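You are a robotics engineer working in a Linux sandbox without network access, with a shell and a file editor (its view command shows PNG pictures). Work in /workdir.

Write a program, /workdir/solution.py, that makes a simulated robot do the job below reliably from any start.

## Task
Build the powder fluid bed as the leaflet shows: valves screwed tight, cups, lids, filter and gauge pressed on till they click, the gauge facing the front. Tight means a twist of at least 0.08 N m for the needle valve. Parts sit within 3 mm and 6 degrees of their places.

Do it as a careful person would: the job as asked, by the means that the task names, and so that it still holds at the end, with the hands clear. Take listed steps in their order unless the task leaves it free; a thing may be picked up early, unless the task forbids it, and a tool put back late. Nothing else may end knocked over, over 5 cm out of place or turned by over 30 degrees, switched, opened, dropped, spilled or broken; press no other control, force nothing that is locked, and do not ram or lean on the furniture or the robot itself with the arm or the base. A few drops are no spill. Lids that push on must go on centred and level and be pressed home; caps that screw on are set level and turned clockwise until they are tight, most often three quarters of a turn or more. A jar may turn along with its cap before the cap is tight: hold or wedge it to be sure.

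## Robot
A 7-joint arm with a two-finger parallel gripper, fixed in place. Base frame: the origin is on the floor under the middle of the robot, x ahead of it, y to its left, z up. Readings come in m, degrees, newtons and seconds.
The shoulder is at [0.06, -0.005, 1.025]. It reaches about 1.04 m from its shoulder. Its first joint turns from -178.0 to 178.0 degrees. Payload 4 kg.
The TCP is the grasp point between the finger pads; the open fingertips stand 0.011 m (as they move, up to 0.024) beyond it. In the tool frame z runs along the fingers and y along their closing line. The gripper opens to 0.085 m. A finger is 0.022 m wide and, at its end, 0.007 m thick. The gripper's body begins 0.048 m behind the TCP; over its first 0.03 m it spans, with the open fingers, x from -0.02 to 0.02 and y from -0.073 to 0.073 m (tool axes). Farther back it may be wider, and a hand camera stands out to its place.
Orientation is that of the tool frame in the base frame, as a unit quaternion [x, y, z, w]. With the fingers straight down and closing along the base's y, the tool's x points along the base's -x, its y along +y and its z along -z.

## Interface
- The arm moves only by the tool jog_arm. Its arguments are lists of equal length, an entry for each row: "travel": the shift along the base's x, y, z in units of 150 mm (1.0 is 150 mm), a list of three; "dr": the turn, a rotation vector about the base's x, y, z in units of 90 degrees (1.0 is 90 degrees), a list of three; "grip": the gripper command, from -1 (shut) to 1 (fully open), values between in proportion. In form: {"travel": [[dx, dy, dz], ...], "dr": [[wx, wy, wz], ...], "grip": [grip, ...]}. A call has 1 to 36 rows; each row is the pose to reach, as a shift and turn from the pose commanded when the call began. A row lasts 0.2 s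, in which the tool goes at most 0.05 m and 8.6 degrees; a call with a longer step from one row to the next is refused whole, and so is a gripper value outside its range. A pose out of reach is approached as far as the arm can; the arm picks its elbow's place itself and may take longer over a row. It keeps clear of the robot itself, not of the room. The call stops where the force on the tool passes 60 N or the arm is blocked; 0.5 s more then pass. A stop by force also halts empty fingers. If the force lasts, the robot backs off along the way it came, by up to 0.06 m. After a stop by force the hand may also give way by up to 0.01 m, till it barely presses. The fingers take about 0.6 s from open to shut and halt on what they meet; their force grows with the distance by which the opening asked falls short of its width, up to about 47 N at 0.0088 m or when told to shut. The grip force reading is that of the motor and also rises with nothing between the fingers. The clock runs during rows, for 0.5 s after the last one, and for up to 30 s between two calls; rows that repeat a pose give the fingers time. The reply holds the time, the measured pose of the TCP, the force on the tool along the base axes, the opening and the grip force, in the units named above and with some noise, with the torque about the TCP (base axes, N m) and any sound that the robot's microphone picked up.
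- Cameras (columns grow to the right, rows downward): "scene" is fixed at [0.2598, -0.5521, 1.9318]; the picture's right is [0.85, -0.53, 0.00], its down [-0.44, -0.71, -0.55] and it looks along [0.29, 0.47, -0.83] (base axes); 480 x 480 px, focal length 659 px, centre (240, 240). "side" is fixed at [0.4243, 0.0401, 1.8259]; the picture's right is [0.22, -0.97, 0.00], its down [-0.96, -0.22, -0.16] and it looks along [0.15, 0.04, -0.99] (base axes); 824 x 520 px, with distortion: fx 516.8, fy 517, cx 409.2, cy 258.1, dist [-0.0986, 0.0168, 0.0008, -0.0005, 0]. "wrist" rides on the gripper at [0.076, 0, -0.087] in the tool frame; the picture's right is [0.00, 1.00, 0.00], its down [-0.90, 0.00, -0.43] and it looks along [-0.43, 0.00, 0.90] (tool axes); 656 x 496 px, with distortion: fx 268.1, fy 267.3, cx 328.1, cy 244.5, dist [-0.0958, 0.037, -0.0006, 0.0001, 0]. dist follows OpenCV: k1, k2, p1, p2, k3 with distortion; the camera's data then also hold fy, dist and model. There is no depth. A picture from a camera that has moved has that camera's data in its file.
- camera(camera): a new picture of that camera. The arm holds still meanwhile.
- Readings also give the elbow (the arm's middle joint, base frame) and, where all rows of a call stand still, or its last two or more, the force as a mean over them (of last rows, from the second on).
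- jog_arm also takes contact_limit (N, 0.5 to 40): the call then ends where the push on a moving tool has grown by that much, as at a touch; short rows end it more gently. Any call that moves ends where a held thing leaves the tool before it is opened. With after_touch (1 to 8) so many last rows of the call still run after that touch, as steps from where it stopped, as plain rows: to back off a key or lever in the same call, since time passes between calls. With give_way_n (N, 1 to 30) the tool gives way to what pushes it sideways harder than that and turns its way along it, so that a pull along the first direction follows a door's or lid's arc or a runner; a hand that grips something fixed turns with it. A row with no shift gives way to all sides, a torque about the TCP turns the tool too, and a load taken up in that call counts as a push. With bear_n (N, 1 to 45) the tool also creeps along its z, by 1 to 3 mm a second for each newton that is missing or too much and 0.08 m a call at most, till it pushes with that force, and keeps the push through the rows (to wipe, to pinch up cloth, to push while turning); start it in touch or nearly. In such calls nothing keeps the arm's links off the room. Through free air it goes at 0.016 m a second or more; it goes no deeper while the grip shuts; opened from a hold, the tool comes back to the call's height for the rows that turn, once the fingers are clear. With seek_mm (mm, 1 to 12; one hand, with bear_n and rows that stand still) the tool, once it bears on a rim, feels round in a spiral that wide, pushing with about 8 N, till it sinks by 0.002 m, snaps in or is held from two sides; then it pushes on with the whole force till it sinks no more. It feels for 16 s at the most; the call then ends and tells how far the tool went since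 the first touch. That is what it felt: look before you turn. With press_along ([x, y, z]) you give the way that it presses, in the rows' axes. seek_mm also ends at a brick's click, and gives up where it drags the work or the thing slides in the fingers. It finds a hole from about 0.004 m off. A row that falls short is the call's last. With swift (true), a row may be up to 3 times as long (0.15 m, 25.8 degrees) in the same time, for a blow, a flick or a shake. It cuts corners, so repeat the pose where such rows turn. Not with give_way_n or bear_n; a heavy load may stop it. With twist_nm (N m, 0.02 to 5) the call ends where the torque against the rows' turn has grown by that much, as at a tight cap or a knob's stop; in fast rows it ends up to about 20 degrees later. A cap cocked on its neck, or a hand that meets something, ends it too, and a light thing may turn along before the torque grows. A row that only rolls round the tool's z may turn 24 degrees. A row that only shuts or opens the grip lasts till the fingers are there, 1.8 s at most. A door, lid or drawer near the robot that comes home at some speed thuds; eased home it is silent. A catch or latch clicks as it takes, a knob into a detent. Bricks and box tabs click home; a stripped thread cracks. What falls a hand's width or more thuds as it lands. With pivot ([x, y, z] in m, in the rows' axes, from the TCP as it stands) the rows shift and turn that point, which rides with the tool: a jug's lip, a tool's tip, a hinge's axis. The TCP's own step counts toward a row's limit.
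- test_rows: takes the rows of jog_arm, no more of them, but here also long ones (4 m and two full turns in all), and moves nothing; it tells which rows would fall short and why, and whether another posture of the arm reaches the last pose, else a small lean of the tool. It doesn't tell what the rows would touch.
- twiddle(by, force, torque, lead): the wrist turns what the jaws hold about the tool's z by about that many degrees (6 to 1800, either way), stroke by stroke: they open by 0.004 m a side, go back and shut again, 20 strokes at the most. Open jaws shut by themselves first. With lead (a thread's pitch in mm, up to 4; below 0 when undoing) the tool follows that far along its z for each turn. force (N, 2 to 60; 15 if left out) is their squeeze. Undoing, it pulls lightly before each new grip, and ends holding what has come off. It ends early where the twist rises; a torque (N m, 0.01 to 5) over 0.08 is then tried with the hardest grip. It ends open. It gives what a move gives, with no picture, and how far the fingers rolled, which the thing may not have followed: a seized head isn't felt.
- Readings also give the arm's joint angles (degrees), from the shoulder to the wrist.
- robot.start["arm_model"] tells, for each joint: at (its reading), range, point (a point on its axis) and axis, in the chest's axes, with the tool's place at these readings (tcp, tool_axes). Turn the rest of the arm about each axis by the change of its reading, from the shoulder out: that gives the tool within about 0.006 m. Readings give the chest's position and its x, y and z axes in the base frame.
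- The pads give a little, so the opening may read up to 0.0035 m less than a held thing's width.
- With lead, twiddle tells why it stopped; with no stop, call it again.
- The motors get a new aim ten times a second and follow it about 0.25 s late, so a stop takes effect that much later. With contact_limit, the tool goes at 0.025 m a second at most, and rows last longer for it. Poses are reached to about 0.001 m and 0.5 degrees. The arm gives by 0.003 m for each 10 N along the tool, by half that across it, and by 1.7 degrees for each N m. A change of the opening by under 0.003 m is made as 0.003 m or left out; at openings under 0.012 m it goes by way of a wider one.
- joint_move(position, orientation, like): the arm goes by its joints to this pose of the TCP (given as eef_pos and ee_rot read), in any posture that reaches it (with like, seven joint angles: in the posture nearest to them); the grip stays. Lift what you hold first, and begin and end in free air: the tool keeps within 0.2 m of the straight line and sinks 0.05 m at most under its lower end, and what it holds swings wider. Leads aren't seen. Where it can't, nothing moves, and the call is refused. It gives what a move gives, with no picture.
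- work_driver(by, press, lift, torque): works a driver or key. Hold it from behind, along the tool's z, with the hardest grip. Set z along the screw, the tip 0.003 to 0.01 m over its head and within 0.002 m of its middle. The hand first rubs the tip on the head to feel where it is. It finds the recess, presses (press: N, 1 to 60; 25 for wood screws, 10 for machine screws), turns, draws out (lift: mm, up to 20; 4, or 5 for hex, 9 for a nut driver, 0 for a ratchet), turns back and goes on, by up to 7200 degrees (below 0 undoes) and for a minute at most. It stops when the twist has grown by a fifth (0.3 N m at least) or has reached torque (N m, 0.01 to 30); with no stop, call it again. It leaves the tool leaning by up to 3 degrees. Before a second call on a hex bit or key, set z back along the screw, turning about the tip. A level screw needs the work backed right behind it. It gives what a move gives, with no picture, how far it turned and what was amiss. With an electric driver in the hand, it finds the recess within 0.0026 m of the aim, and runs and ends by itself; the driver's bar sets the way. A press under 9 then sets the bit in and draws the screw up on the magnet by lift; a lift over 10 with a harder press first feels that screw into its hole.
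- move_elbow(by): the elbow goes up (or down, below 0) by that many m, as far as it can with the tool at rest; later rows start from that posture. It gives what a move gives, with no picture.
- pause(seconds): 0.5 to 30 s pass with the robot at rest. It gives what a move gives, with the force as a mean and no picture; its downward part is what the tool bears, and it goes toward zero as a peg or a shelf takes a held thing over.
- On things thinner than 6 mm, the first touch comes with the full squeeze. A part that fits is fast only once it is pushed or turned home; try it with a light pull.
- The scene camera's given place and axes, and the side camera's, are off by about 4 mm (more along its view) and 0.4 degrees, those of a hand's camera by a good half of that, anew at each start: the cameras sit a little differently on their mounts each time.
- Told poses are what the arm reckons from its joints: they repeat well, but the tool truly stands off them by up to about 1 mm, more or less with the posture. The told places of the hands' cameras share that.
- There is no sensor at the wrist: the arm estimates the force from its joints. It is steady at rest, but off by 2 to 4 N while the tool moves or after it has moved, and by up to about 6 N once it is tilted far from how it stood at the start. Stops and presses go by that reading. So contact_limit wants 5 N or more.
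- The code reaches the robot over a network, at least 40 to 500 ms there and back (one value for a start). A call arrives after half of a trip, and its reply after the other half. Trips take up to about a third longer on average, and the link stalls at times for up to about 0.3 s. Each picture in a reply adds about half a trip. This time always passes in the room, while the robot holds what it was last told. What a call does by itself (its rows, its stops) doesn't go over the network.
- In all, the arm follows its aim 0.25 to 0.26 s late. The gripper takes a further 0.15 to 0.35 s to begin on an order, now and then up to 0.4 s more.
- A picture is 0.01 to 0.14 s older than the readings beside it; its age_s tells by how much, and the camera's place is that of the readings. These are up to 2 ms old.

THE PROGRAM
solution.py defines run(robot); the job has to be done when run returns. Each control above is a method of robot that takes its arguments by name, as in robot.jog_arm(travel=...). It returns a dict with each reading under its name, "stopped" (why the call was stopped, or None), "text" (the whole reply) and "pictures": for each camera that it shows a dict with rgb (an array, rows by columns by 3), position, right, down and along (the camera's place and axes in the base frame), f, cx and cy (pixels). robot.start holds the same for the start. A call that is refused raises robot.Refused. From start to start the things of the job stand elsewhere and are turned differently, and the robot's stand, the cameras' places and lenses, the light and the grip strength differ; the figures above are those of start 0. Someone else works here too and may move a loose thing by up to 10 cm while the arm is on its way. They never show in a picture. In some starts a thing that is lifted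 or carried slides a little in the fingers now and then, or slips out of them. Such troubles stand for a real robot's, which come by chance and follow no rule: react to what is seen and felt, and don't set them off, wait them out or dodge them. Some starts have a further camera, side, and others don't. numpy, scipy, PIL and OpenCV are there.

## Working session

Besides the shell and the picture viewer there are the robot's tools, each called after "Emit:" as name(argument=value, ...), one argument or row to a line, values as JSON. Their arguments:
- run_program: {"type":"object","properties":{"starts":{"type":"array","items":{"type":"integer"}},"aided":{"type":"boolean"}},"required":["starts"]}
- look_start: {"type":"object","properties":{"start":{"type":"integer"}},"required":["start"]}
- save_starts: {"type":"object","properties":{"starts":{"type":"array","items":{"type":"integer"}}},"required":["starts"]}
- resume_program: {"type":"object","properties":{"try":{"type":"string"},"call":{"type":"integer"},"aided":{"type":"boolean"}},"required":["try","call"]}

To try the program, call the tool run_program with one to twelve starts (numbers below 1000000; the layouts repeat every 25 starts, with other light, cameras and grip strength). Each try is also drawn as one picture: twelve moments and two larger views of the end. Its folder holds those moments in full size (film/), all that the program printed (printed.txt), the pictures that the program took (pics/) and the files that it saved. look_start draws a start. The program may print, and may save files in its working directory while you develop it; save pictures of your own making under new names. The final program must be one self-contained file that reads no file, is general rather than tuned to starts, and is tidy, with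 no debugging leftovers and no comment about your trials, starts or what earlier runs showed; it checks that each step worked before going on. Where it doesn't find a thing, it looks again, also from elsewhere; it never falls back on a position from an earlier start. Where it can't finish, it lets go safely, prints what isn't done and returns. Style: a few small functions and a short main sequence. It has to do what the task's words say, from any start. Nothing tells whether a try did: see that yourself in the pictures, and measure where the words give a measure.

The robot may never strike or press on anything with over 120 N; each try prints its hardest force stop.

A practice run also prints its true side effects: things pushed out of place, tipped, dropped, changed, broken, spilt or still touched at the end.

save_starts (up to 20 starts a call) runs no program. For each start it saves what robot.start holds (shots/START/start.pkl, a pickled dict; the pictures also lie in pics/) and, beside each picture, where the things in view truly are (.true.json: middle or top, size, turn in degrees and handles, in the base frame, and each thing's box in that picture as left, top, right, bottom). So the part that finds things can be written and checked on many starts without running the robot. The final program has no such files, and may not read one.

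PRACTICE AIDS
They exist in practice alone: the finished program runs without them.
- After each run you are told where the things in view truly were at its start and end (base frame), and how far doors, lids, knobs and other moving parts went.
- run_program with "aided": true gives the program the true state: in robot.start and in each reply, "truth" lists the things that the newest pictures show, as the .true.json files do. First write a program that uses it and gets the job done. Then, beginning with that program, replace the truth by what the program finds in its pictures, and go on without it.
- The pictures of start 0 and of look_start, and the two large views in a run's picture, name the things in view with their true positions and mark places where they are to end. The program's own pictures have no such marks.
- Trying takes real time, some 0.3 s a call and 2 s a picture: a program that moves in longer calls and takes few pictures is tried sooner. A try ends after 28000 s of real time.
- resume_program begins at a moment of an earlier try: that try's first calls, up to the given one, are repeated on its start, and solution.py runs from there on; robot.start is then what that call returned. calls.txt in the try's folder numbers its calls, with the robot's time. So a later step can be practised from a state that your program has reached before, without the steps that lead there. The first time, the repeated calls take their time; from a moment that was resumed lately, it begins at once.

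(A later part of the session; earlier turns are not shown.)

```bash
cd /workdir; cat src/b_shapes.py src/c_models.py src/d_view.py
```

```text
# ---------------------------------------------------------------- shapes

class Round:
    """A solid of revolution. Its profile runs from the bottom round the outside to the top,
    as (radius, height, colour) in mm; a colour is that of the band that ends at its point."""
    CELL, MARGIN = 0.25 * MM, 16 * MM

    def __init__(self, profile, frame=np.eye(4)):
        self.frame, self.back = frame, inverse(frame)
        self.corners = np.array([point[:2] for point in profile], float) * MM
        self.colours = [point[2] for point in profile[1:]]
        self.normals = unit(np.diff(self.corners, axis=0)[:, ::-1] * [1, -1])
        self.table = self._tabulate()

    def _tabulate(self):
        self.low = np.array([0, self.corners[:, 1].min() - self.MARGIN])
        high = self.corners.max(0) + self.MARGIN
        grid = np.stack(np.meshgrid(*(np.arange(a, b, self.CELL) for a, b in zip(self.low, high)),
                                    indexing="ij"), -1)
        gap, inside = np.inf, False
        for a, b in zip(self.corners, self.corners[1:]):
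            share = np.clip((grid - a) @ (b - a) / dist(b, a) ** 2, 0, 1)
            gap = np.minimum(gap, dist(grid, a + share[..., None] * (b - a)))
            if a[1] != b[1]:
                crossing = a[0] + (grid[..., 1] - a[1]) * (b[0] - a[0]) / (b[1] - a[1])
                inside ^= ((a[1] > grid[..., 1]) != (b[1] > grid[..., 1])) & (grid[..., 0] < crossing)
        return np.where(inside, -gap, gap)

    def moved(self, frame):
        twin = copy.copy(self)
        twin.frame, twin.back = frame @ self.frame, inverse(frame @ self.frame)
        return twin

    def distance(self, points):
        local = apply(self.back, points)
        cell = np.stack([np.hypot(local[..., 0], local[..., 1]), local[..., 2] - self.low[1]]) / self.CELL
        row, column = (np.clip(c + 0.5, 0, n - 1).astype(int) for c, n in zip(cell, self.table.shape))
        beyond = np.maximum(np.hypot(cell[0] - row, cell[1] - column) - 1, 0) * self.CELL
        return self.table[row, column] + beyond

    def _at(self, radius, height, turn):
        """Vectors with these radial and axial parts at these angles, in the shape's axes."""
        parts = np.broadcast_arrays(radius * np.cos(turn), radius * np.sin(turn), height)
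        return np.stack(parts, -1) @ self.frame[:3, :3].T

    def skin(self, spacing):
        """Yields points, normals and colour for each band."""
        for a, b, normal, colour in zip(self.corners, self.corners[1:], self.normals, self.colours):
            rings = max(1, round(dist(a, b) / spacing))
            for k in range(rings):
                spot = a + (b - a) * (k + 0.5) / rings
                count = max(3, round(2 * np.pi * spot[0] * dist(a, b) / rings / spacing ** 2))
                turn = np.arange(count) * 2 * np.pi / count + k
                yield self._at(*spot, turn) + self.frame[:3, 3], self._at(*normal, turn), colour

    def outline(self, eye, spacing):
        """Yields the edges that face the eye: points, tangents, and for either side of them
        a direction into the surface and its colour (None where the surface turns away)."""
        local = apply(self.back, eye)
        origin = self.frame[:3, 3]
        for k, (corner, normal, colour) in enumerate(zip(self.corners, self.normals, self.colours)):
            along = self.corners[k + 1] - corner
            if corner[0] > 0 and k > 0:
                count = max(8, round(2 * np.pi * corner[0] / spacing))
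                turn = np.arange(count) * 2 * np.pi / count
                points = self._at(*corner, turn) + origin
                before, after = (np.sum(self._at(*n, turn) * unit(eye - points), -1) > 0.03
                                 for n in (self.normals[k - 1], normal))
                convex = self.normals[k - 1] @ along < 0
                crease = self.colours[k - 1] != colour or self.normals[k - 1] @ normal < 0.6
                rows = ((before & after & crease, along, colour, self.colours[k - 1]),
                        (after & ~before & convex, along, colour, None),
                        (before & ~after & convex, self.corners[k - 1] - corner, self.colours[k - 1], None))
                for chosen, inward, inner, outer in rows:
                    if chosen.any():
                        at = turn[chosen]
                        yield points[chosen], self._at(1, 0, at + np.pi / 2), self._at(*unit(inward), at), inner, outer
            if normal[0] > 0.1:
                cosine = (normal @ corner - normal[1] * local[2]) / (normal[0] * np.hypot(*local[:2]) + 1e-9)
                count = round(dist(along) / spacing)
                if abs(cosine) < 1 and count:
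                    spots = corner + along * ((np.arange(count) + 0.5) / count)[:, None]
                    for side in (-1, 1):
                        turn = np.full(count, np.arctan2(local[1], local[0]) + side * np.arccos(cosine))
                        yield (self._at(*spots.T, turn) + origin, self._at(*unit(along), turn),
                               self._at(-1, 0, turn), colour, None)


class Block:
    """An upright box between two corners, given in mm. Its colour is that of its top."""

    def __init__(self, low, high, colour=None):
        self.low, self.high, self.colour = np.array(low) * MM, np.array(high) * MM, colour

    def distance(self, points):
        over = np.maximum(self.low - points, points - self.high)
        return dist(np.maximum(over, 0)) + np.minimum(over.max(-1), 0)

    def entry(self, eye, rays):
        """How far each ray goes until it enters the box."""
        ends = (np.array([self.low, self.high])[:, None] - eye) / (rays + 1e-12)
        near, far = ends.min(0).max(-1), ends.max(0).min(-1)
        return np.where((0 < near) & (near < far), near, np.inf)

    def skin(self, spacing):
        ticks = [np.linspace(a, b, 2 + int((b - a) / spacing)) for a, b in zip(self.low, self.high)]
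        grid = np.stack(np.meshgrid(*ticks), -1).reshape(-1, 3)
        for axis, (end, sign) in itertools.product(range(3), ((self.low, -1), (self.high, 1))):
            points = grid[np.isclose(grid[:, axis], end[axis])]
            yield points, np.tile(sign * np.eye(3)[axis], (len(points), 1)), self.colour

    def outline(self, eye, spacing):
        for axis, (end, sign) in itertools.product(range(2), ((self.low, 1), (self.high, -1))):
            ticks = np.arange(self.low[1 - axis] + spacing, self.high[1 - axis], 3 * spacing)
            points = np.tile(self.high, (len(ticks), 1))
            points[:, axis], points[:, 1 - axis] = end[axis], ticks
            tangent, inward = (np.tile(v, (len(ticks), 1)) for v in (np.eye(3)[1 - axis], sign * np.eye(3)[axis]))
            if self.colour and len(ticks):
                yield points, tangent, inward, self.colour, None


class Shape:
    """A rigid thing made of solids, in a frame of its own."""

    def __init__(self, *solids, spacing=2.5 * MM):
        self.solids, self.spacing = solids, spacing
        bands = [band for solid in solids for band in solid.skin(spacing)]
        points, normals = (np.vstack([band[k] for band in bands]) for k in range(2))
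        colours = np.concatenate([[band[2]] * len(band[0]) for band in bands])
        bare = self.distance(points + MM * normals) > 0.3 * MM
        self.points, self.normals, self.colours = points[bare], normals[bare], colours[bare]
        self.middle = (self.points.min(0) + self.points.max(0)) / 2
        self.radius = dist(self.points, self.middle).max() + MM

    def distance(self, points):
        return np.min([solid.distance(points) for solid in self.solids], axis=0)

    def hides(self, points, eye, margin=-0.3 * MM):
        """Which of the points this shape hides from the eye (both in the shape's frame)."""
        rays, hidden = unit(eye - points), np.zeros(len(points), bool)
        depth, alive = np.full(len(points), 0.8 * MM), np.arange(len(points))
        while len(alive):
            gap = self.distance(points[alive] + depth[alive, None] * rays[alive])
            hidden[alive] = gap < margin
            depth[alive] += np.maximum(gap, 1.2 * MM)
            limit = np.minimum(dist(points[alive], self.middle) + self.radius, dist(points[alive], eye) - 25 * MM)
            alive = alive[~hidden[alive] & (depth[alive] < limit)]
        return hidden

    def outline(self, eye):
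        edges = [edge for solid in self.solids for edge in solid.outline(eye, self.spacing)]
        arrays = [np.vstack([edge[k] for edge in edges]) for k in range(3)]
        arrays += [np.concatenate([[edge[k]] * len(edge[0]) for edge in edges]) for k in (3, 4)]
        seen = ~self.hides(arrays[0], eye)
        return [array[seen] for array in arrays]


# ---------------------------------------------------------------- the kit and the hand, in mm

HUES = ("purple", "orange", "green")
SOCKETS = {hue: (x, 30) for hue, x in zip(HUES, (-55, 30, 115))}
VALVE_PORTS = [(x, -40) for x, _ in SOCKETS.values()]
PORTS = {"filter": (-128, -35), "gauge": (-128, 35)}
RACK_HOLES = [(-45, 80), (45, 80), (-60, -68), (0, -68), (60, -68)]
PEDESTALS = [(-66, -68), (0, -68), (66, -68)]
BOARD_TOP, RACK_TOP, PEDESTAL_TOP, PORT_TOP, STEM = 12, 27, 18, 38, 12


def at(spot, height=0):
    return pose(np.array([*spot, height]) * MM)


def turned(colour, *corners):
    return [(radius, height, colour) for radius, height in corners]


def cup_shape(hue):
    return Shape(Round(turned("white", (21.5, 0), (25.5, 0), (25.5, 26), (24.6, 29.4)) + turned(hue, (24.6, 63.3))
                       + turned("white", (24.6, 72), (20.7, 72))
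                       + turned("hollow", (20.7, 27), (15.5, 25), (15.5, 22), (21.5, 22), (21.5, 0))))


def base_shape():
    sockets = [Round(turned(hue, (0, 24), (27, 24), (27, 34), (20.6, 34))
                     + turned("grey", (20.6, 50), (18.2, 50), (18.2, 46), (3.9, 46))
                     + turned("black", (0, 46)), at(spot)) for hue, spot in SOCKETS.items()]
    ports = [Round(turned("brass", (0, 24), (9, 24), (9, 38), (4.9, 38), (4.2, 36.7))
                   + turned("hollow", (4.2, 25), (0, 25)), at(spot)) for spot in VALVE_PORTS + list(PORTS.values())]
    return Shape(Block((-160, -70, 0), (160, 70, 24)), *sockets, *ports, spacing=3.5 * MM)


def rack_hole(spot):
    return Round(turned("wood", (0, 20), (6, 20), (6, RACK_TOP + 0.4), (4.2, RACK_TOP + 0.4))
                 + turned("hollow", (0, RACK_TOP + 0.4)), at(spot))


def board_shape(*solids):
    return Shape(Block((-100, -110, 0), (100, 110, BOARD_TOP), "wood"),
                 Block((-45, -106, 0), (45, -92, BOARD_TOP + 0.5), "paper"), *solids, spacing=4 * MM)


SHAPES = {
    "valve": Shape(Round(turned("brass", (0, 0), (1.6, 0), (3.4, 2.5), (3.4, 12), (7, 12), (7, 20))
                         + turned("black", (12.6, 20), (12.6, 33), (11.8, 34), (0, 34))), spacing=1.5 * MM),
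    "disc": Shape(Round(turned("cream", (0, 0), (16.6, 0), (16.6, 9.8), (0, 9.8))), spacing=2 * MM),
    "filter": Shape(Round(turned("brass", (0, 0), (2.7, 0), (3.6, 1.2), (3.6, 12), (6.8, 12), (6.8, 18))
                          + turned("blue", (12, 18), (13.75, 20.3), (13.75, 52.8), (12, 55), (3.2, 55))
                          + turned("brass", (3.2, 60), (2.2, 67), (0, 67))), spacing=2 * MM),
    "gauge": Shape(Round(turned("brass", (0, 0), (2.6, 0), (3.4, 1.2), (3.4, 12), (6.6, 12), (6.6, 17.5),
                                (4.8, 17.5), (4.8, 27), (0, 27))),
                   Round(turned("black", (0, -10), (19.7, -10), (19.7, 10), (18.1, 10)) + turned("dial", (0, 10)),
                         at((0, 0), 45) @ spin(X, 90)), spacing=2 * MM),
    **{f"{hue} cup": cup_shape(hue) for hue in HUES},
    **{f"{hue} lid": Shape(Round(turned(hue, (0, 0), (19.5, 0), (19.5, 6), (25.75, 6), (25.75, 11.6),
                                        (8.6, 11.6), (8.6, 26.2), (0, 26.2)))) for hue in HUES},
    "base": base_shape(),
    "rack board": board_shape(*(Block((-85, y - 11, 0), (85, y + 11, RACK_TOP), "wood") for y in (-68, 80)),
                              *map(rack_hole, RACK_HOLES)),
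    "cup board": board_shape(*(Round(turned("wood", (0, 0), (12, 0), (12, PEDESTAL_TOP), (0, PEDESTAL_TOP)), at(spot))
                               for spot in PEDESTALS)),
    "leaflet": Shape(Block((-210, 0, -3), (210, 292, 0), "paper"), spacing=10 * MM),
}


def fingertip(opening):
    """How far the fingertips stand beyond the TCP."""
    return np.sqrt(0.0575 ** 2 - (opening / 2 - 0.0055) ** 2) - 0.0330


@lru_cache(maxsize=None)
def hand_shape(opening_mm):
    half, tip = opening_mm / 2, fingertip(opening_mm * MM) / MM
    finger = [((-11, half, tip - 37.5), (11, half + 7.3, tip)),
              ((-8, half + 4, tip - 40), (8, half + 11, tip - 10)),
              ((-8, half + 4, tip - 44), (8, half + 15, tip - 26)),
              ((-18, half + 2, tip - 60), (18, half + 16, tip - 38)),
              ((-14, half + 2, tip - 60), (14, half + 32, tip - 44))]
    mirrored = [((a, -e, c), (d, -b, f)) for (a, b, c), (d, e, f) in finger]
    body = [((-20, -73, -100), (20, 73, -49)), ((-37, -38, -145), (37, 38, -72)),
            ((-62, -20, -135), (-30, 20, -88)), ((60, -18, -122), (106, 18, -76)),
            ((30, -50, -178), (88, 50, -140)), ((-46, -46, -330), (46, 46, -145))]
    return Shape(*(Block(*corners) for corners in finger + mirrored + body), spacing=6 * MM)


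# ---------------------------------------------------------------- pictures

TABLE = 0.74
ANY_HUE = (-9, 369)
COLOURS = {  # ranges of hue, saturation and brightness, with the grey of the table as 1
    "purple": ((245, 295), (0.28, 9), (0.3, 9)),
    "orange": ((8, 28), (0.48, 9), (0.5, 9)),
    "green": ((65, 115), (0.35, 9), (0.25, 9)),
    "blue": ((205, 235), (0.33, 9), (0.3, 9)),
    "brass": ((32, 52), (0.48, 9), (0.3, 9)),
    "wood": ((28, 41), (0.33, 0.55), (0.6, 2.2)),
    "cream": ((36, 56), (0.22, 0.335), (1.1, 9)),
    "white": ((10, 70), (0.035, 0.21), (0.6, 9)),
    "paper": ((10, 70), (0.045, 0.2), (1.0, 9)),
    "dial": (ANY_HUE, (-9, 0.24), (0.9, 9)),
    "glare": (ANY_HUE, (-9, 0.07), (1.4, 9)),
    "black": (ANY_HUE, (-9, 0.3), (-9, 0.7)),
    "grey": (ANY_HUE, (-9, 0.12), (0.55, 1.5)),
}
SOFTNESS = (4, 0.04, 0.15)
GLOSS = 0.38  # black plastic that mirrors the light looks grey


def colour_layers(picture):
    """How much each pixel has each of the colours, from 0 to 255."""
    hue, saturation, brightness = cv2.split(cv2.cvtColor(picture, cv2.COLOR_RGB2HSV))
    channels, layers = (hue, saturation * np.minimum(brightness / 0.6, 1), brightness), {}
    for colour, ranges in COLOURS.items():
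        share = 255
        for channel, (low, high), soft in zip(channels, ranges, SOFTNESS):
            share = share * np.clip(0.5 + np.minimum(channel - low, high - channel) / soft, 0, 1)
        layers[colour] = share.astype(np.uint8)
    layers["black"] = np.maximum(layers["black"], (GLOSS * layers["grey"]).astype(np.uint8))
    return layers


class View:
    """A picture of the hand camera. The mount is the measured correction of its told place."""

    def __init__(self, picture, tool, opening, mount, cast=None):
        self.told = pose(picture["position"], np.column_stack([picture[k] for k in ("right", "down", "along")]))
        self.lens = np.array([[picture["f"], 0, picture["cx"]], [0, picture.get("fy", picture["f"]), picture["cy"]],
                              [0, 0, 1]])
        self.distortion = np.array(picture.get("dist", np.zeros(5)), float)
        self.rgb, self.tool = picture["rgb"], tool
        self.size = np.array(self.rgb.shape[1::-1])
        self.remount(mount)
        self.hand_depth = self._hand_depth(opening)
        self.balance(cast)

    @property
    def grid(self):
        return np.stack(np.meshgrid(*(np.arange(1.5, n, 4) for n in self.size)), -1)

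    @property
    def free(self):
        return np.isinf(self.hand_depth)

    def remount(self, mount):
        self.frame = self.told @ mount
        self.eye = self.frame[:3, 3]

    def _hand_depth(self, opening):
        rays, eye = self.rays(self.grid) @ self.tool[:3, :3], apply(inverse(self.tool), self.eye)
        depth = np.min([block.entry(eye, rays) for block in hand_shape(round(opening / MM)).solids], axis=0)
        depth = cv2.erode(np.minimum(depth, 9).astype(np.float32).reshape(self.grid.shape[:2]), np.ones((3, 3)))
        return cv2.resize(np.where(depth < 9, depth, np.inf), tuple(self.size), interpolation=cv2.INTER_NEAREST)

    def cover(self, points):
        """Counts what these points span as a part of the hand."""
        cv2.fillConvexPoly(self.hand_depth, cv2.convexHull(self.project(points).round().astype(np.int32)), 0)
        self.hand_depth = cv2.erode(self.hand_depth, np.ones((7, 7)))

    def balance(self, cast):
        """Evens out colour cast and brightness, so that the table is a neutral 1."""
        smooth = cv2.GaussianBlur(self.rgb.astype(np.float32), (0, 0), 0.7)
        grid = self.grid.reshape(-1, 2).astype(int)
        free = self.free[grid[:, 1], grid[:, 0]]
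        middle = free & np.all(np.abs(self.on_level(grid, TABLE)[:, :2] - [0.67, 0]) < [0.2, 0.55], -1)
        pixels = smooth[tuple(grid[middle if middle.sum() > 1000 else free].T[::-1])]
        self.cast = np.ones(3) if cast is None else cast
        for limit in (0.25, 0.1) if cast is None else (0.1,):
            even = pixels / self.cast
            saturation = 1 - even.min(1) / (even.max(1) + 1e-6)
            plain = (saturation <= max(limit, np.percentile(saturation, 5))) & (even.max(1) > 0.4 * np.median(even))
            grey = np.median(pixels[plain], axis=0)
            self.cast = grey / grey.mean() if cast is None else cast
        self.even = (smooth / (self.cast * grey.mean())).astype(np.float32)
        self.layers = colour_layers(self.even)

    def project(self, points, frame=None):
        local = apply(inverse(self.frame if frame is None else frame), points)
        flat = np.clip(local[..., :2] / np.maximum(local[..., 2:], 1e-4), -1.7, 1.7)
        k1, k2, p1, p2, k3 = self.distortion
        square = np.sum(flat ** 2, -1, keepdims=True)
        bent = flat * (1 + square * (k1 + square * (k2 + square * k3)) + 2 * (flat @ [p2, p1])[..., None])
        return (bent + square * [p2, p1]) * np.diag(self.lens)[:2] + self.lens[:2, 2]

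    def rays(self, pixels):
        flat = cv2.undistortPoints(np.reshape(pixels, (-1, 1, 2)).astype(float), self.lens, self.distortion)[:, 0]
        return unit(np.column_stack([flat, np.ones(len(flat))])) @ self.frame[:3, :3].T

    def on_level(self, pixels, height):
        rays = self.rays(pixels)
        return self.eye + rays * (height - self.eye[2]) / np.minimum(rays[:, 2:], -1e-3)

    def sees(self, points, others=()):
        pixels = self.project(points)
        seen = np.all((pixels > 4) & (pixels < self.size - 5), -1) & ((points - self.eye) @ self.frame[:3, 2] > 0)
        column, row = np.clip(pixels, 0, self.size - 1).astype(int).T
        seen &= dist(points, self.eye) < self.hand_depth[row, column]
        for thing in others:
            if seen.any():
                rays, offset = unit(points - self.eye), thing.middle - self.eye
                near = np.flatnonzero(seen & (dist(np.cross(rays, offset)) < thing.shape.radius))
                back = inverse(thing.frame)
                seen[near] = ~thing.shape.hides(apply(back, points[near]), apply(back, self.eye))
        return seen


def sample(image, pixels):
    flat = np.asarray(pixels, np.float32).reshape(len(pixels), -1, 2)
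    return cv2.remap(image, flat, None, cv2.INTER_LINEAR).reshape(*pixels.shape[:-1], *image.shape[2:])
```

```bash
cd /workdir; cat src/e_match.py src/f_find.py; cat build.py dev/hook.py dev/hook2.py dev/dig.py
```

```text
# ---------------------------------------------------------------- fitting shapes to pictures

FINE, WIDE, WIDEST = (3.5, 2.5, 1.5, 1.5), (7, 5, 3.5, 2.5, 1.5), (14, 10, 7, 5, 3.5, 2.5, 1.5, 1.5)


@dataclass(eq=False)
class Thing:
    """A thing on the table. It has no frame while it is not found; its views show it where it is now."""
    name: str
    frame: np.ndarray = None
    shape: Shape = None
    views: tuple = ()
    last_frame: np.ndarray = None

    def __post_init__(self):
        self.shape = self.shape or SHAPES[self.name]

    def at(self, frame):
        return replace(self, frame=frame)

    @property
    def small(self):
        return self.shape.radius < 0.1

    @property
    def kind(self):
        return self.name.split()[-1]

    @property
    def middle(self):
        return apply(self.frame, self.shape.middle)

    @property
    def skin(self):
        return apply(self.frame, self.shape.points)

    def distance(self, points):
        return self.shape.distance(apply(inverse(self.frame), points))


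def share_of(view, colours, pixels):
    """For each row of pixels, how much they have the colour of that row."""
    result = np.full(pixels.shape[:-1], 0.5)
    for colour in set(colours) & set(COLOURS):
        result[colours == colour] = sample(view.layers[colour], pixels[colours == colour]) / 255
    return result


def visible_outline(view, thing, others):
    outline = thing.shape.outline(apply(inverse(thing.frame), view.eye))
    seen = view.sees(apply(thing.frame, outline[0]), others)
    return [part[seen] for part in outline]


def match_edges(view, frame, outline, reach):
    """For each point of an outline: the nearest fitting edge, its normal and its strength."""
    points, tangents, inward, inner, outer = outline
    pixels = view.project(apply(frame, points))
    along, into = (view.project(apply(frame, points + 0.1 * MM * way)) - pixels for way in (tangents, inward))
    normals = unit(along)[:, ::-1] * [1, -1]
    normals *= np.where(np.sum(normals * into, -1, keepdims=True) < 0, -1, 1)
    steps = np.arange(-reach - 2, reach + 2.1, 0.5)
    spots = pixels[:, None] + steps[:, None] * normals[:, None]
    profile, share = sample(view.even, spots), share_of(view, inner, spots)
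    slope = dist(profile[:, 4:], profile[:, :-4])
    before, here, after, steps = slope[:, 1:-3], slope[:, 2:-2], slope[:, 3:-1], steps[4:-4]
    merit = ((here >= before) & (here > after)) * np.sqrt(np.minimum(here, 0.6)) * np.exp(-(steps / reach) ** 2)
    merit *= (0.4 + share[:, 8:]) * (1 - 0.6 * share[:, :-8] * (inner != outer)[:, None])
    best = np.arange(len(points)), merit.argmax(1)
    offset = steps[best[1]] + 0.25 * (before - after)[best] / np.minimum((before - 2 * here + after)[best], -1e-6)
    strength = (merit[best] > 0) * np.clip((here[best] - 0.04) / 0.1, 0, 1)
    return pixels + np.clip(offset, -reach, reach)[:, None] * normals, normals, strength


def edge_equations(view, frame, points, match, about, tolerance):
    """Weighted linear equations for a shift and a turn of the frame about a point."""
    targets, normals, strength = match
    points = apply(frame, points)
    pixels = view.project(points)
    errors = np.sum((targets - pixels) * normals, -1)
    slopes = np.sum((view.project(points[:, None] + 1e-5 * np.eye(3)) - pixels[:, None]) * normals[:, None], -1) / 1e-5
    weights = np.sqrt(strength * min(1, 60 / len(points))) / (1 + (errors / tolerance) ** 2) / (0.3 + 0.2 * tolerance)
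    return weights[:, None] * np.hstack([slopes, np.cross(points - about, slopes)]), weights * errors


def play(shift_mm, turn_degrees, axes=np.eye(3)):
    """How far a pose may plausibly be off, along and about three axes."""
    sizes = np.r_[np.ones(3) * shift_mm * MM, np.ones(3) * np.radians(turn_degrees)]
    return np.kron(np.eye(2), axes) * sizes


def fit(thing, views, others, freedom, reaches=WIDE):
    """Moves the thing, within its freedom, until its outline lies on the edges in the pictures."""
    start, centre, state = thing.frame, thing.middle, np.zeros(6)
    for number, reach in enumerate(reaches):
        if number % 2 == 0:
            outlines = [(view, visible_outline(view, thing, others)) for view in views]
        matches = [(view, outline[0], match_edges(view, thing.frame, outline, reach))
                   for view, outline in outlines if len(outline[0]) > 5]
        for _ in range(3 if matches else 0):
            rows, errors = map(np.concatenate, zip(*(
                edge_equations(view, thing.frame, points, match, thing.middle, 0.6 * reach)
                for view, points, match in matches)))
            rows = rows @ freedom
            state += np.linalg.solve(rows.T @ rows + np.eye(6), rows.T @ errors - state)
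            thing.frame = nudged(start, freedom @ state, centre)


def calibrated_mount(base, views):
    """Fits the base and the camera's place on the hand together, from views that differ in roll."""
    start, state = base.frame, np.zeros(12)
    sizes = np.r_[np.diag(play((20, 20, 0.01), (0.01, 0.01, 5))), np.diag(play((2, 2, 3), 0.4))]
    for reach in (9, 7) + WIDE + FINE[2:]:
        outlines = [visible_outline(view, base, ()) for view in views]
        matches = [(view, outline[0], match_edges(view, base.frame, outline, reach))
                   for view, outline in zip(views, outlines) if len(outline[0]) > 5]
        for _ in range(3):
            normal, push = np.eye(12), -state
            for view, points, match in matches:
                rows, errors = edge_equations(view, base.frame, points, match, base.frame[:3, 3], 0.6 * reach)
                own, _ = edge_equations(view, base.frame, points, match, view.eye, 0.6 * reach)
                rows = np.hstack([rows, -own @ np.kron(np.eye(2), view.frame[:3, :3])]) * sizes * 2
                normal, push = normal + rows.T @ rows, push + rows.T @ errors * 2
            state = state + np.linalg.solve(normal, push)
            base.frame = nudged(start, (state * sizes)[:6], start[:3, 3])
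            mount = nudged(np.eye(4), (state * sizes)[6:], np.zeros(3))
            for view in views:
                view.remount(mount)
    return mount


def painted(view, thing, most=250):
    """What a picture would show of a thing: points, their colours and the pixels that each stands for."""
    points, colours, normals = thing.skin, thing.shape.colours, thing.shape.normals @ thing.frame[:3, :3].T
    depth = dist(points, view.eye)
    order = np.argsort(depth)
    order = order[np.sum(normals * (view.eye - points), -1)[order] > 0]
    cell = 1.3 * thing.shape.spacing * view.lens[0, 0] / max((thing.middle - view.eye) @ view.frame[:3, 2], 0.05)
    front = order[np.unique(view.project(points[order]) // cell @ [1, 4096], return_index=True)[1]]
    front = front[np.isin(colours[front], list(COLOURS))]
    stride = 1 + len(front) // most
    return points[front[::stride]], colours[front[::stride]], stride * cell ** 2


def agreement(thing, views, others):
    """The shares of its outline and of its colours that the pictures confirm, and of it that is in sight."""
    edges, colours, sight = [np.zeros(0)], [np.zeros(0)], 0
    for view in views:
        points, names, _ = painted(view, thing)
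        seen = view.sees(points, others)
        outline = visible_outline(view, thing, others)
        if seen.sum() > 5 and len(outline[0]) > 5:
            targets, _, strength = match_edges(view, thing.frame, outline, 2.5)
            edges.append(strength * (dist(targets, view.project(apply(thing.frame, outline[0]))) < 1.3))
            colours.append(share_of(view, names[seen], view.project(points[seen])[:, None])[:, 0])
            sight = max(sight, seen.mean())
    return (np.concatenate(edges).mean(), np.concatenate(colours).mean(), sight) if sight else (0, 0, 0)


# ---------------------------------------------------------------- searching pictures for things

UPRIGHT, LYING, FACE_UP, INVERTED = (spin(X, degrees) for degrees in (0, 90, -90, 180))
ANY, ALL_ROUND, FACING_ROBOT = (0,), range(0, 360, 18), range(-162, -17, 6)
EVIDENCE = {"white": 0.4, "dial": 0.5, "grey": 0.2}


@dataclass
class Looks:
    """How to search for a kind of thing: the colours of its telling patches (none for its own hue), their least
    and most area in square mm, its resting poses with their headings, and how far it may tilt from them."""
    colours: tuple
    area: tuple
    rests: list
    tilt: float = 0.01
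    reaches: tuple = FINE


LOOKS = {
    "base": Looks(("orange",), (150, 7000), [(UPRIGHT, range(0, 360, 5))], reaches=WIDE),
    "leaflet": Looks(("paper",), (15e3, 1e6), [(spin(X, 65), FACING_ROBOT)], reaches=(30, 30, 20) + WIDEST),
    "board": Looks(("wood",), (12e3, 7e4), [(UPRIGHT, FACING_ROBOT)], reaches=WIDEST),
    "cup": Looks((), (150, 4500), [(UPRIGHT, ANY), (LYING, ALL_ROUND), (INVERTED, ANY)], 6),
    "filter": Looks(("blue",), (200, 2500), [(UPRIGHT, ANY), (LYING, ALL_ROUND)], 8),
    "lid": Looks((), (400, 4500), [(UPRIGHT, ANY), (INVERTED, ANY), (spin(X, 139), ALL_ROUND[::2]),
                                   (spin(X, 35), ALL_ROUND[::2])], 6),
    "gauge": Looks(("black", "glare"), (250, 4000), [
        (rest, ALL_ROUND) for rest in (UPRIGHT, LYING, FACE_UP, spin(Y, 68), spin(Y, -68), spin(Y, 100), spin(Y, -100))], 8),
    "valve": Looks(("black",), (150, 2000), [(UPRIGHT, ANY), (LYING, ALL_ROUND), (INVERTED, ANY)], 8),
    "disc": Looks(("cream",), (250, 2500), [(UPRIGHT, ANY), (LYING, ALL_ROUND[:10])], 1.5),
}


def in_workspace(point):
    return 0.33 < point[0] < 1.15 and abs(point[1]) < 0.7


def unexplained(view, known):
    """A mask of the pixels that neither the hand nor a known thing accounts for."""
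    mask = view.free.astype(np.uint8)
    for thing in known:
        if thing.kind != "board" and view.sees(thing.skin[::20]).any():
            points, _, area = painted(view, thing, most=10 ** 6)
            for pixel in view.project(points).round().astype(int).tolist():
                cv2.circle(mask, pixel, round(area ** 0.5), 0, -1)
    return mask


def patches(masks, colour, area):
    """The middles of crisp, unexplained patches of a colour, each from the view that shows it best."""
    found, kept = [], []
    for view, mask in masks.items():
        picked = cv2.morphologyEx((view.layers[colour] > 127) * mask, cv2.MORPH_OPEN, np.ones((3, 3)))
        contrast = cv2.morphologyEx(view.even, cv2.MORPH_GRADIENT, np.ones((5, 5))).max(-1)
        inner = cv2.erode(view.free.astype(np.uint8), np.ones((5, 5)), borderValue=0)
        for rim in cv2.findContours(picked, cv2.RETR_LIST, cv2.CHAIN_APPROX_NONE)[0]:
            moments, (columns, rows) = cv2.moments(rim), rim[:, 0].T
            if moments["m00"] < 12 or cv2.contourArea(rim, True) > 0:
                continue
            pixel = np.array([moments["m10"], moments["m01"]]) / moments["m00"]
            spot = view.on_level(pixel, TABLE + 0.03)[0]
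            size = cv2.contourArea((view.on_level(rim, TABLE + 0.03)[:, :2] / MM).astype(np.float32))
            crispness = np.percentile(contrast[rows, columns], 20) * min(size / area[0], 2)
            if area[0] < size < area[1] and in_workspace(spot):
                rank = dist(spot, view.eye) + (not inner[rows, columns].all()) + (crispness < 0.5)
                found.append((rank, view, pixel, spot, size ** 0.5 * MM, crispness))
    for _, view, pixel, spot, size, crispness in sorted(found, key=lambda patch: patch[0]):
        if all(dist(spot, other[3]) > 0.5 * max(size, 0.03) for other in kept):
            kept.append((crispness, view, pixel, spot))
    return [patch[1:] for patch in sorted(kept, key=lambda patch: -patch[0])[:12]]


def colour_support(masks, thing, shifts):
    """For each shift of a thing: the area in square mm that shows its colours, less that which does not."""
    total, middle = np.zeros(len(shifts)), thing.middle
    for view, mask in masks.items():
        points, colours, area = painted(view, thing, most=150 if thing.small else 400)
        pixels = view.project(points)[:, None] + view.project(middle + shifts) - view.project(middle)
        weights = np.array([EVIDENCE.get(colour, 1) for colour in colours])[:, None] * sample(mask, pixels)
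        scale = (middle - view.eye) @ view.frame[:3, 2] / view.lens[0, 0] / MM
        total += np.sum(weights * (share_of(view, colours, pixels) - 0.35), 0) * area * scale ** 2
    return total / len(masks)


def resting(thing, frame, spot, level=TABLE):
    """The frame shifted so that the thing rests at that level with its middle over the spot."""
    placed = thing.at(frame)
    return shifted(frame, np.r_[(spot - placed.middle)[:2], level - placed.skin[:, 2].min()])


def guesses(thing, colour, view, pixel, masks):
    """The resting poses that explain a patch best."""
    grid = np.array(list(itertools.product(range(-2, 3), range(-2, 3), [0]))) * max(3 * MM, thing.shape.radius / 16)
    ray, found = view.rays(pixel)[0], []
    lifts = np.outer(np.linspace(0, 0.025, 5 if thing.small else 1), ray / ray[2])

    def best_of(frame, shifts):
        support = colour_support(masks, thing.at(frame), shifts)
        return support.max(), shifted(frame, shifts[support.argmax()])

    def anchored(frame):
        frame = resting(thing, frame, view.on_level(pixel, TABLE + 0.03)[0])
        points, colours, _ = painted(view, thing.at(frame))
        anchor = (points[colours == colour] if colour in colours else points).mean(0)
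        return best_of(shifted(frame, view.on_level(pixel, anchor[2])[0] - anchor), np.vstack(grid + lifts[:, None]))

    def climbed(guess, step):
        for _ in range(8):
            turns = [nudged(guess[1], np.r_[0, 0, 0, Z * np.radians(turn)], thing.at(guess[1]).middle)
                     for turn in {0, step, -step}]
            better = max((best_of(frame, grid / 2) for frame in turns), key=lambda other: other[0])
            if better[0] <= guess[0] + 0.005 * abs(guess[0]):
                break
            guess = better
        return guess

    for rest, headings in LOOKS[thing.kind].rests:
        tried, step = [anchored(spin(Z, heading) @ rest) for heading in headings], np.ptp(headings[:2]) / 2
        found += [(guess, step) for before, guess, after in zip(tried[-1:] + tried, tried, tried[1:] + tried)
                  if guess[0] >= max(before[0], after[0], 0)]
    found = [climbed(*peak) for peak in sorted(found, key=lambda peak: -peak[0][0])[:5]]
    return [frame for support, frame in found if support > 0.6 * max(guess[0] for guess in found)]


def leads(wanted, masks):
    """Poses worth trying for a thing, each with the views that show its place."""
    def near(spot, first=None):
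        return sorted((view for view in masks if view is first or view.sees(spot[None])[0]),
                      key=lambda view: (view is not first, dist(view.eye, spot)))[:4]

    looks = LOOKS[wanted.kind]
    if wanted.last_frame is not None:
        yield wanted.last_frame, near(wanted.at(wanted.last_frame).middle)
    for colour in looks.colours or wanted.name.split()[:1]:
        for view, pixel, spot in patches(masks, colour, looks.area):
            views = near(spot, view)
            for frame in guesses(wanted, colour, view, pixel, {other: masks[other] for other in views[:3]}):
                yield frame, views


def candidates(wanted, masks, known):
    """Scored poses at which the pictures show a thing."""
    looks = LOOKS[wanted.kind]
    freedom = play(4 if wanted.small else (25, 25, 0.01), (looks.tilt, looks.tilt, 8))
    for frame, views in leads(wanted, masks):
        thing = replace(wanted, frame=frame, views=tuple(views))
        fit(thing, views, known, freedom, looks.reaches)
        edges, colours, sight = agreement(thing, views, known)
        if (len(views) > 1 and edges > (0.58 if thing.small else 0.35) and colours > (0.42 if edges < 0.7 else 0.3)
                and sight > 0.25 and thing.skin[:, 2].min() > TABLE - 5 * MM):
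            yield colour_support({view: masks[view] for view in views}, thing, np.zeros((1, 3)))[0] * edges ** 2, thing


def crowds(one, other):
    """Whether two things would stand in each other."""
    if dist(one.middle, other.middle) > one.shape.radius + other.shape.radius:
        return False
    return max(np.mean(a.distance(b.skin[::3]) < 1.5 * MM) for a, b in ((one, other), (other, one))) > 0.15


def search(missing, views, known):
    """Gives a frame to as many of the missing things as the pictures show."""
    for kinds in ("base", "leaflet", "cup lid filter", "disc", "gauge valve", "board"):
        wanted, found = [thing for thing in missing if thing.kind in kinds.split()], []
        masks = {view: unexplained(view, known) for view in views} if wanted else {}
        scored = [entry for sort in {thing.name: thing for thing in wanted}.values()
                  for entry in candidates(sort, masks, known)]
        for _, candidate in sorted(scored, key=lambda entry: -entry[0]):
            thing = next((t for t in wanted if t.name == candidate.name and t not in found), None)
            if thing and not any(crowds(candidate, other) for other in known + found if other.small == thing.small):
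                thing.frame, thing.views = candidate.frame, candidate.views
                found.append(thing)
        known = known + found
import glob,sys
src=''.join(open(f).read() for f in sorted(glob.glob('/workdir/src/*.py')))
open('/workdir/dev/core.py','w').write(src)
if len(sys.argv)>1: open('/workdir/solution.py','w').write(src+''.join('\n\n'+open(f).read() for f in sys.argv[1:] if f!='final'))
import pickle as _pk, copy as _cp, time as _tm
class Spy:
    def __init__(s,r): s.__dict__['r']=r; s.__dict__['n']=0; s.__dict__['calls']=0; s.__dict__['last']=r.start; s.__dict__['log']=open('log.txt','w')
    def say(s,*a): print(*a,file=s.log,flush=True)
    def __getattr__(s,k):
        f=getattr(s.r,k)
        if k in('start','Refused'): return f
        def g(**kw):
            r=f(**kw); s.calls+=1
            if k=='camera':
                _S['truth']=r.get('truth'); q=_cp.deepcopy(r); q['last']={a:b for a,b in s.last.items() if a not in('pictures','truth')}; p=q['pictures'][kw['camera']]; p['rgb']=cv2.imencode('.png',p['rgb'])[1]
                _pk.dump(q,open(f'p{s.n:03d}.pkl','wb')); s.say(f'#{s.calls} pic {s.n}'); s.n+=1
            elif 'eef_pos' in r:
                s.last=r; known=('time','eef_pos','ee_rot','contact_force','wrist_torque','width','gripper_force','joint angles','elbow','chest','joints allow','mean force')
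                o={a:b for a,b in kw.items() if a not in('travel','dr','grip','press_along','position','orientation','like','pivot')}
                s.say(f"#{s.calls} {k[:5]}{len(kw.get('grip',[]))} t{r['time']:.0f} p{np.round(np.array(r['eef_pos'])*1000,1).tolist()} F{r['contact_force']} Tz{r['wrist_torque'][2]} w{r['width']*1000:.1f} j{np.round(r['joint angles']).astype(int).tolist()}".replace(', ',','),o or '',[l[:70] for l in r['text'].splitlines() if not l.startswith(known)] or '')
            return r
        return g
_TN={'valve':'needle valve','disc':'porous disc','cup':'powder cup','lid':'cup lid','filter':'air filter','gauge':'air gauge','base':'fluid bed base','leaflet':'fluid bed leaflet','rack board':'valve and lid board','cup board':'cup and disc board'}
_S={}
def _say(*a): _S['spy'].say(*a)
def _err(t):
    c=[u for u in _S.get('truth') or [] if u['name']==_TN.get(t.name,_TN.get(t.kind))]
    if not c or t.frame is None: return ''
    u=min(c,key=lambda u:dist(u['centre'],t.middle)); m=t.middle if t.kind!='base' else apply(t.frame,[0,0,.025])
    return f"err{((m-u['centre'])*1000).round(1).tolist()} tilt {angle(t.frame[:3,2],Z):.0f}/{u['tilt']}"
def _d(t): return f"{t.name} {(t.middle*1000).round(1).tolist()}" if t.frame is not None else t.name+' NONE'
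def _wrap(owner,name,after=None,before=None):
    f=owner[name] if isinstance(owner,dict) else getattr(owner,name)
    def g(*a,**k):
        t=_tm.process_time(); b=before(*a,**k) if before else None; r=f(*a,**k); _S[name]=_S.get(name,0)+_tm.process_time()-t
        if after: after(r,_tm.process_time()-t,b,*a,**k)
        return r
    owner.__setitem__(name,g) if isinstance(owner,dict) else setattr(owner,name,g)
def _dump(s):
    _pk.dump(dict(mount=s.mount,cast=s.cast,things=[(t.name,t.frame) for t in s.things],held=s.held and s.held.name,hold=s.hold and (s.hold.grasp,s.hold.width),seats=_S.setdefault('seats',[]),calls=_S['spy'].calls),open(f"s{_S['spy'].n-1:03d}.pkl",'wb'))
_G=globals(); _agr=agreement
def agreement(*a): _S['agr']=r=_agr(*a); return r
def _tr(r,dt,b,s,t,v):
    a=np.round(_S['agr'],2).tolist() if _S['agr'] else None
    if a and a[2]>=(.6 if t.small else .4) and (r>.0025 or a[0]<(.65 if t.small else .5) or a[1]<.4): _say(f'   track {b} moved {r*1000:.1f} agr {a}',_err(t))
_wrap(Scene,'track',_tr,lambda s,t,v:(_S.__setitem__('agr',None),_d(t))[1])
_wrap(Scene,'look',lambda r,dt,b,s,f:(_say(f'  look {r} {dt:.1f}s',*( (_d(f),_err(f)) if f else ())),_dump(s)))
_wrap(Scene,'measure_hold',lambda r,dt,b,s,v:_say('  hold',s.held.name,'shift(tool)',((inverse(s.hold.grasp)-inverse(b))@np.r_[s.held.shape.middle,1]*1000)[:3].round(1).tolist(),'rot',rotation_between(inverse(b),inverse(s.hold.grasp)).round(1).tolist(),np.round(_agr(s.held,[v],()),2).tolist(),_err(s.held)),lambda s,v:s.hold.grasp)
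def _se(r,dt,b,s,v):
    _say(f'SEARCH {dt:.0f}s mount',(s.mount[:3,3]*1000).round(1))
    for t in b: _say('   ',_d(t),np.round(_agr(t,t.views,s.others(t)),2).tolist() if t.frame is not None else '',_err(t))
    _dump(s)
_wrap(Scene,'search',_se,lambda s,v:s.missing())
_wrap(Scene,'attach',lambda r,dt,b,s,p,seat:(_say('ATTACH',p.name),_S.setdefault('seats',[]).append((p.name,seat))))
_wrap(_G,'next_move',lambda m,dt,b,s,p:_say(f'PLAN {dt:.1f}s cost {m.cost:.1f}',*((_d(m.part),f'pitch {angle(m.hold.grasp[:3,2],-Z):.0f} w{m.hold.width*1000:.0f} open {m.opening*1000:.0f} holdcost {m.hold.cost:.1f} ->',m.goal.host and m.goal.host.name,(m.goal.frame[:3,3]*1000).round().tolist(),f'tilt {angle(m.goal.frame[:3,2],Z):.0f}') if m.part else ())))
_wrap(_G,'lower',lambda r,dt,b,s,g,t:_say(f'LOWER {s.held.name} {r} gap {((s.arm.tool-t)[:3,3]*1000).round(1).tolist()} lean {angle(t[:3,2],-Z):.0f} roll {roll_of(t):.0f}'))
_wrap(_G,'stroke_for',lambda r,dt,b,*a:_say(f'STROKE {dt:.1f}s pitch {angle(r[0][:3,2],-Z):.0f} sweep {r[1]}'))
for _n in('take','press_home','screw_tight','drag'): _wrap(_G,_n,lambda r,dt,b,*a,_n=_n:_say(_n.upper(),r))
_wrap(_G,'recover',None,lambda s:_say('RECOVER',repr(__import__('sys').exc_info()[1])))
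_wrap(_G,'sits_at',lambda r,dt,b,p,g:dist(p.frame[:3,3],g.frame[:3,3])<.02 and _say('SITS',r,p.name,((inverse(g.frame)@p.frame)[:3,3]*1000).round(1).tolist(),f'{angle(p.frame[:3,2],Z):.0f}'))
_run=run
def run(robot):
    _S['spy']=spy=Spy(robot)
    try: _run(spy)
    finally: _say('CPU',round(_tm.process_time()),{k:round(v) for k,v in _S.items() if isinstance(v,float)},'rss',__import__('resource').getrusage(0).ru_maxrss>>10); print('cpu',round(_tm.process_time()),'calls',spy.calls,'t',spy.last['time'])
import sys,re,glob
for run in sys.argv[1:]:
  for d in sorted(glob.glob(f'/workdir/runs/{run}*')):
    print('==',d.split('/')[-1]); n=0; first=True; last=None; tot=0
    for l in open(d+'/log.txt'):
        l=l.rstrip(); m=re.match(r'#(\d+)',l)
        if m: n=int(m[1])
        e=re.search(r'err\[(.*?)\] tilt (\d+)/(\d+)',l); big=False
        if e and not re.search('base|board|leaflet',l): big=max(abs(float(x)) for x in e[1].split(','))>3 or min(abs(int(e[2])-int(e[3])),abs(180-int(e[2])-int(e[3])))>5
        f=re.search(r' F\[(.*?)\]',l); hard=f and sum(float(x)**2 for x in f[1].split(','))**.5>50
        if l.startswith('SEARCH'):
            if first: first=False; continue
        if (big and 'track' not in l or hard or re.search(r'RECOVER|LOWER.*False|SITS False|moved inf|^SEARCH|NONE|seek_mm|out of reach|blocked|thud|crack|left the tool|DRAG|PRESS_HOME False|SCREW_TIGHT False|passed 60|bear_n.: 45',l)
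            or re.match(r'PLAN.*cost (\d\d|[7-9]|inf)',l) or re.search(r'moved ([6-9]|\d\d+)\.',l)):
            l=re.sub(r' j\[.*?\]| Tz\S+| t\d+ |; the commanded pose.*',' ',l).strip().replace(', ',',').replace('jog_a','j')
            if l!=last: print('' if m else n,l[:190])
            last=l
```

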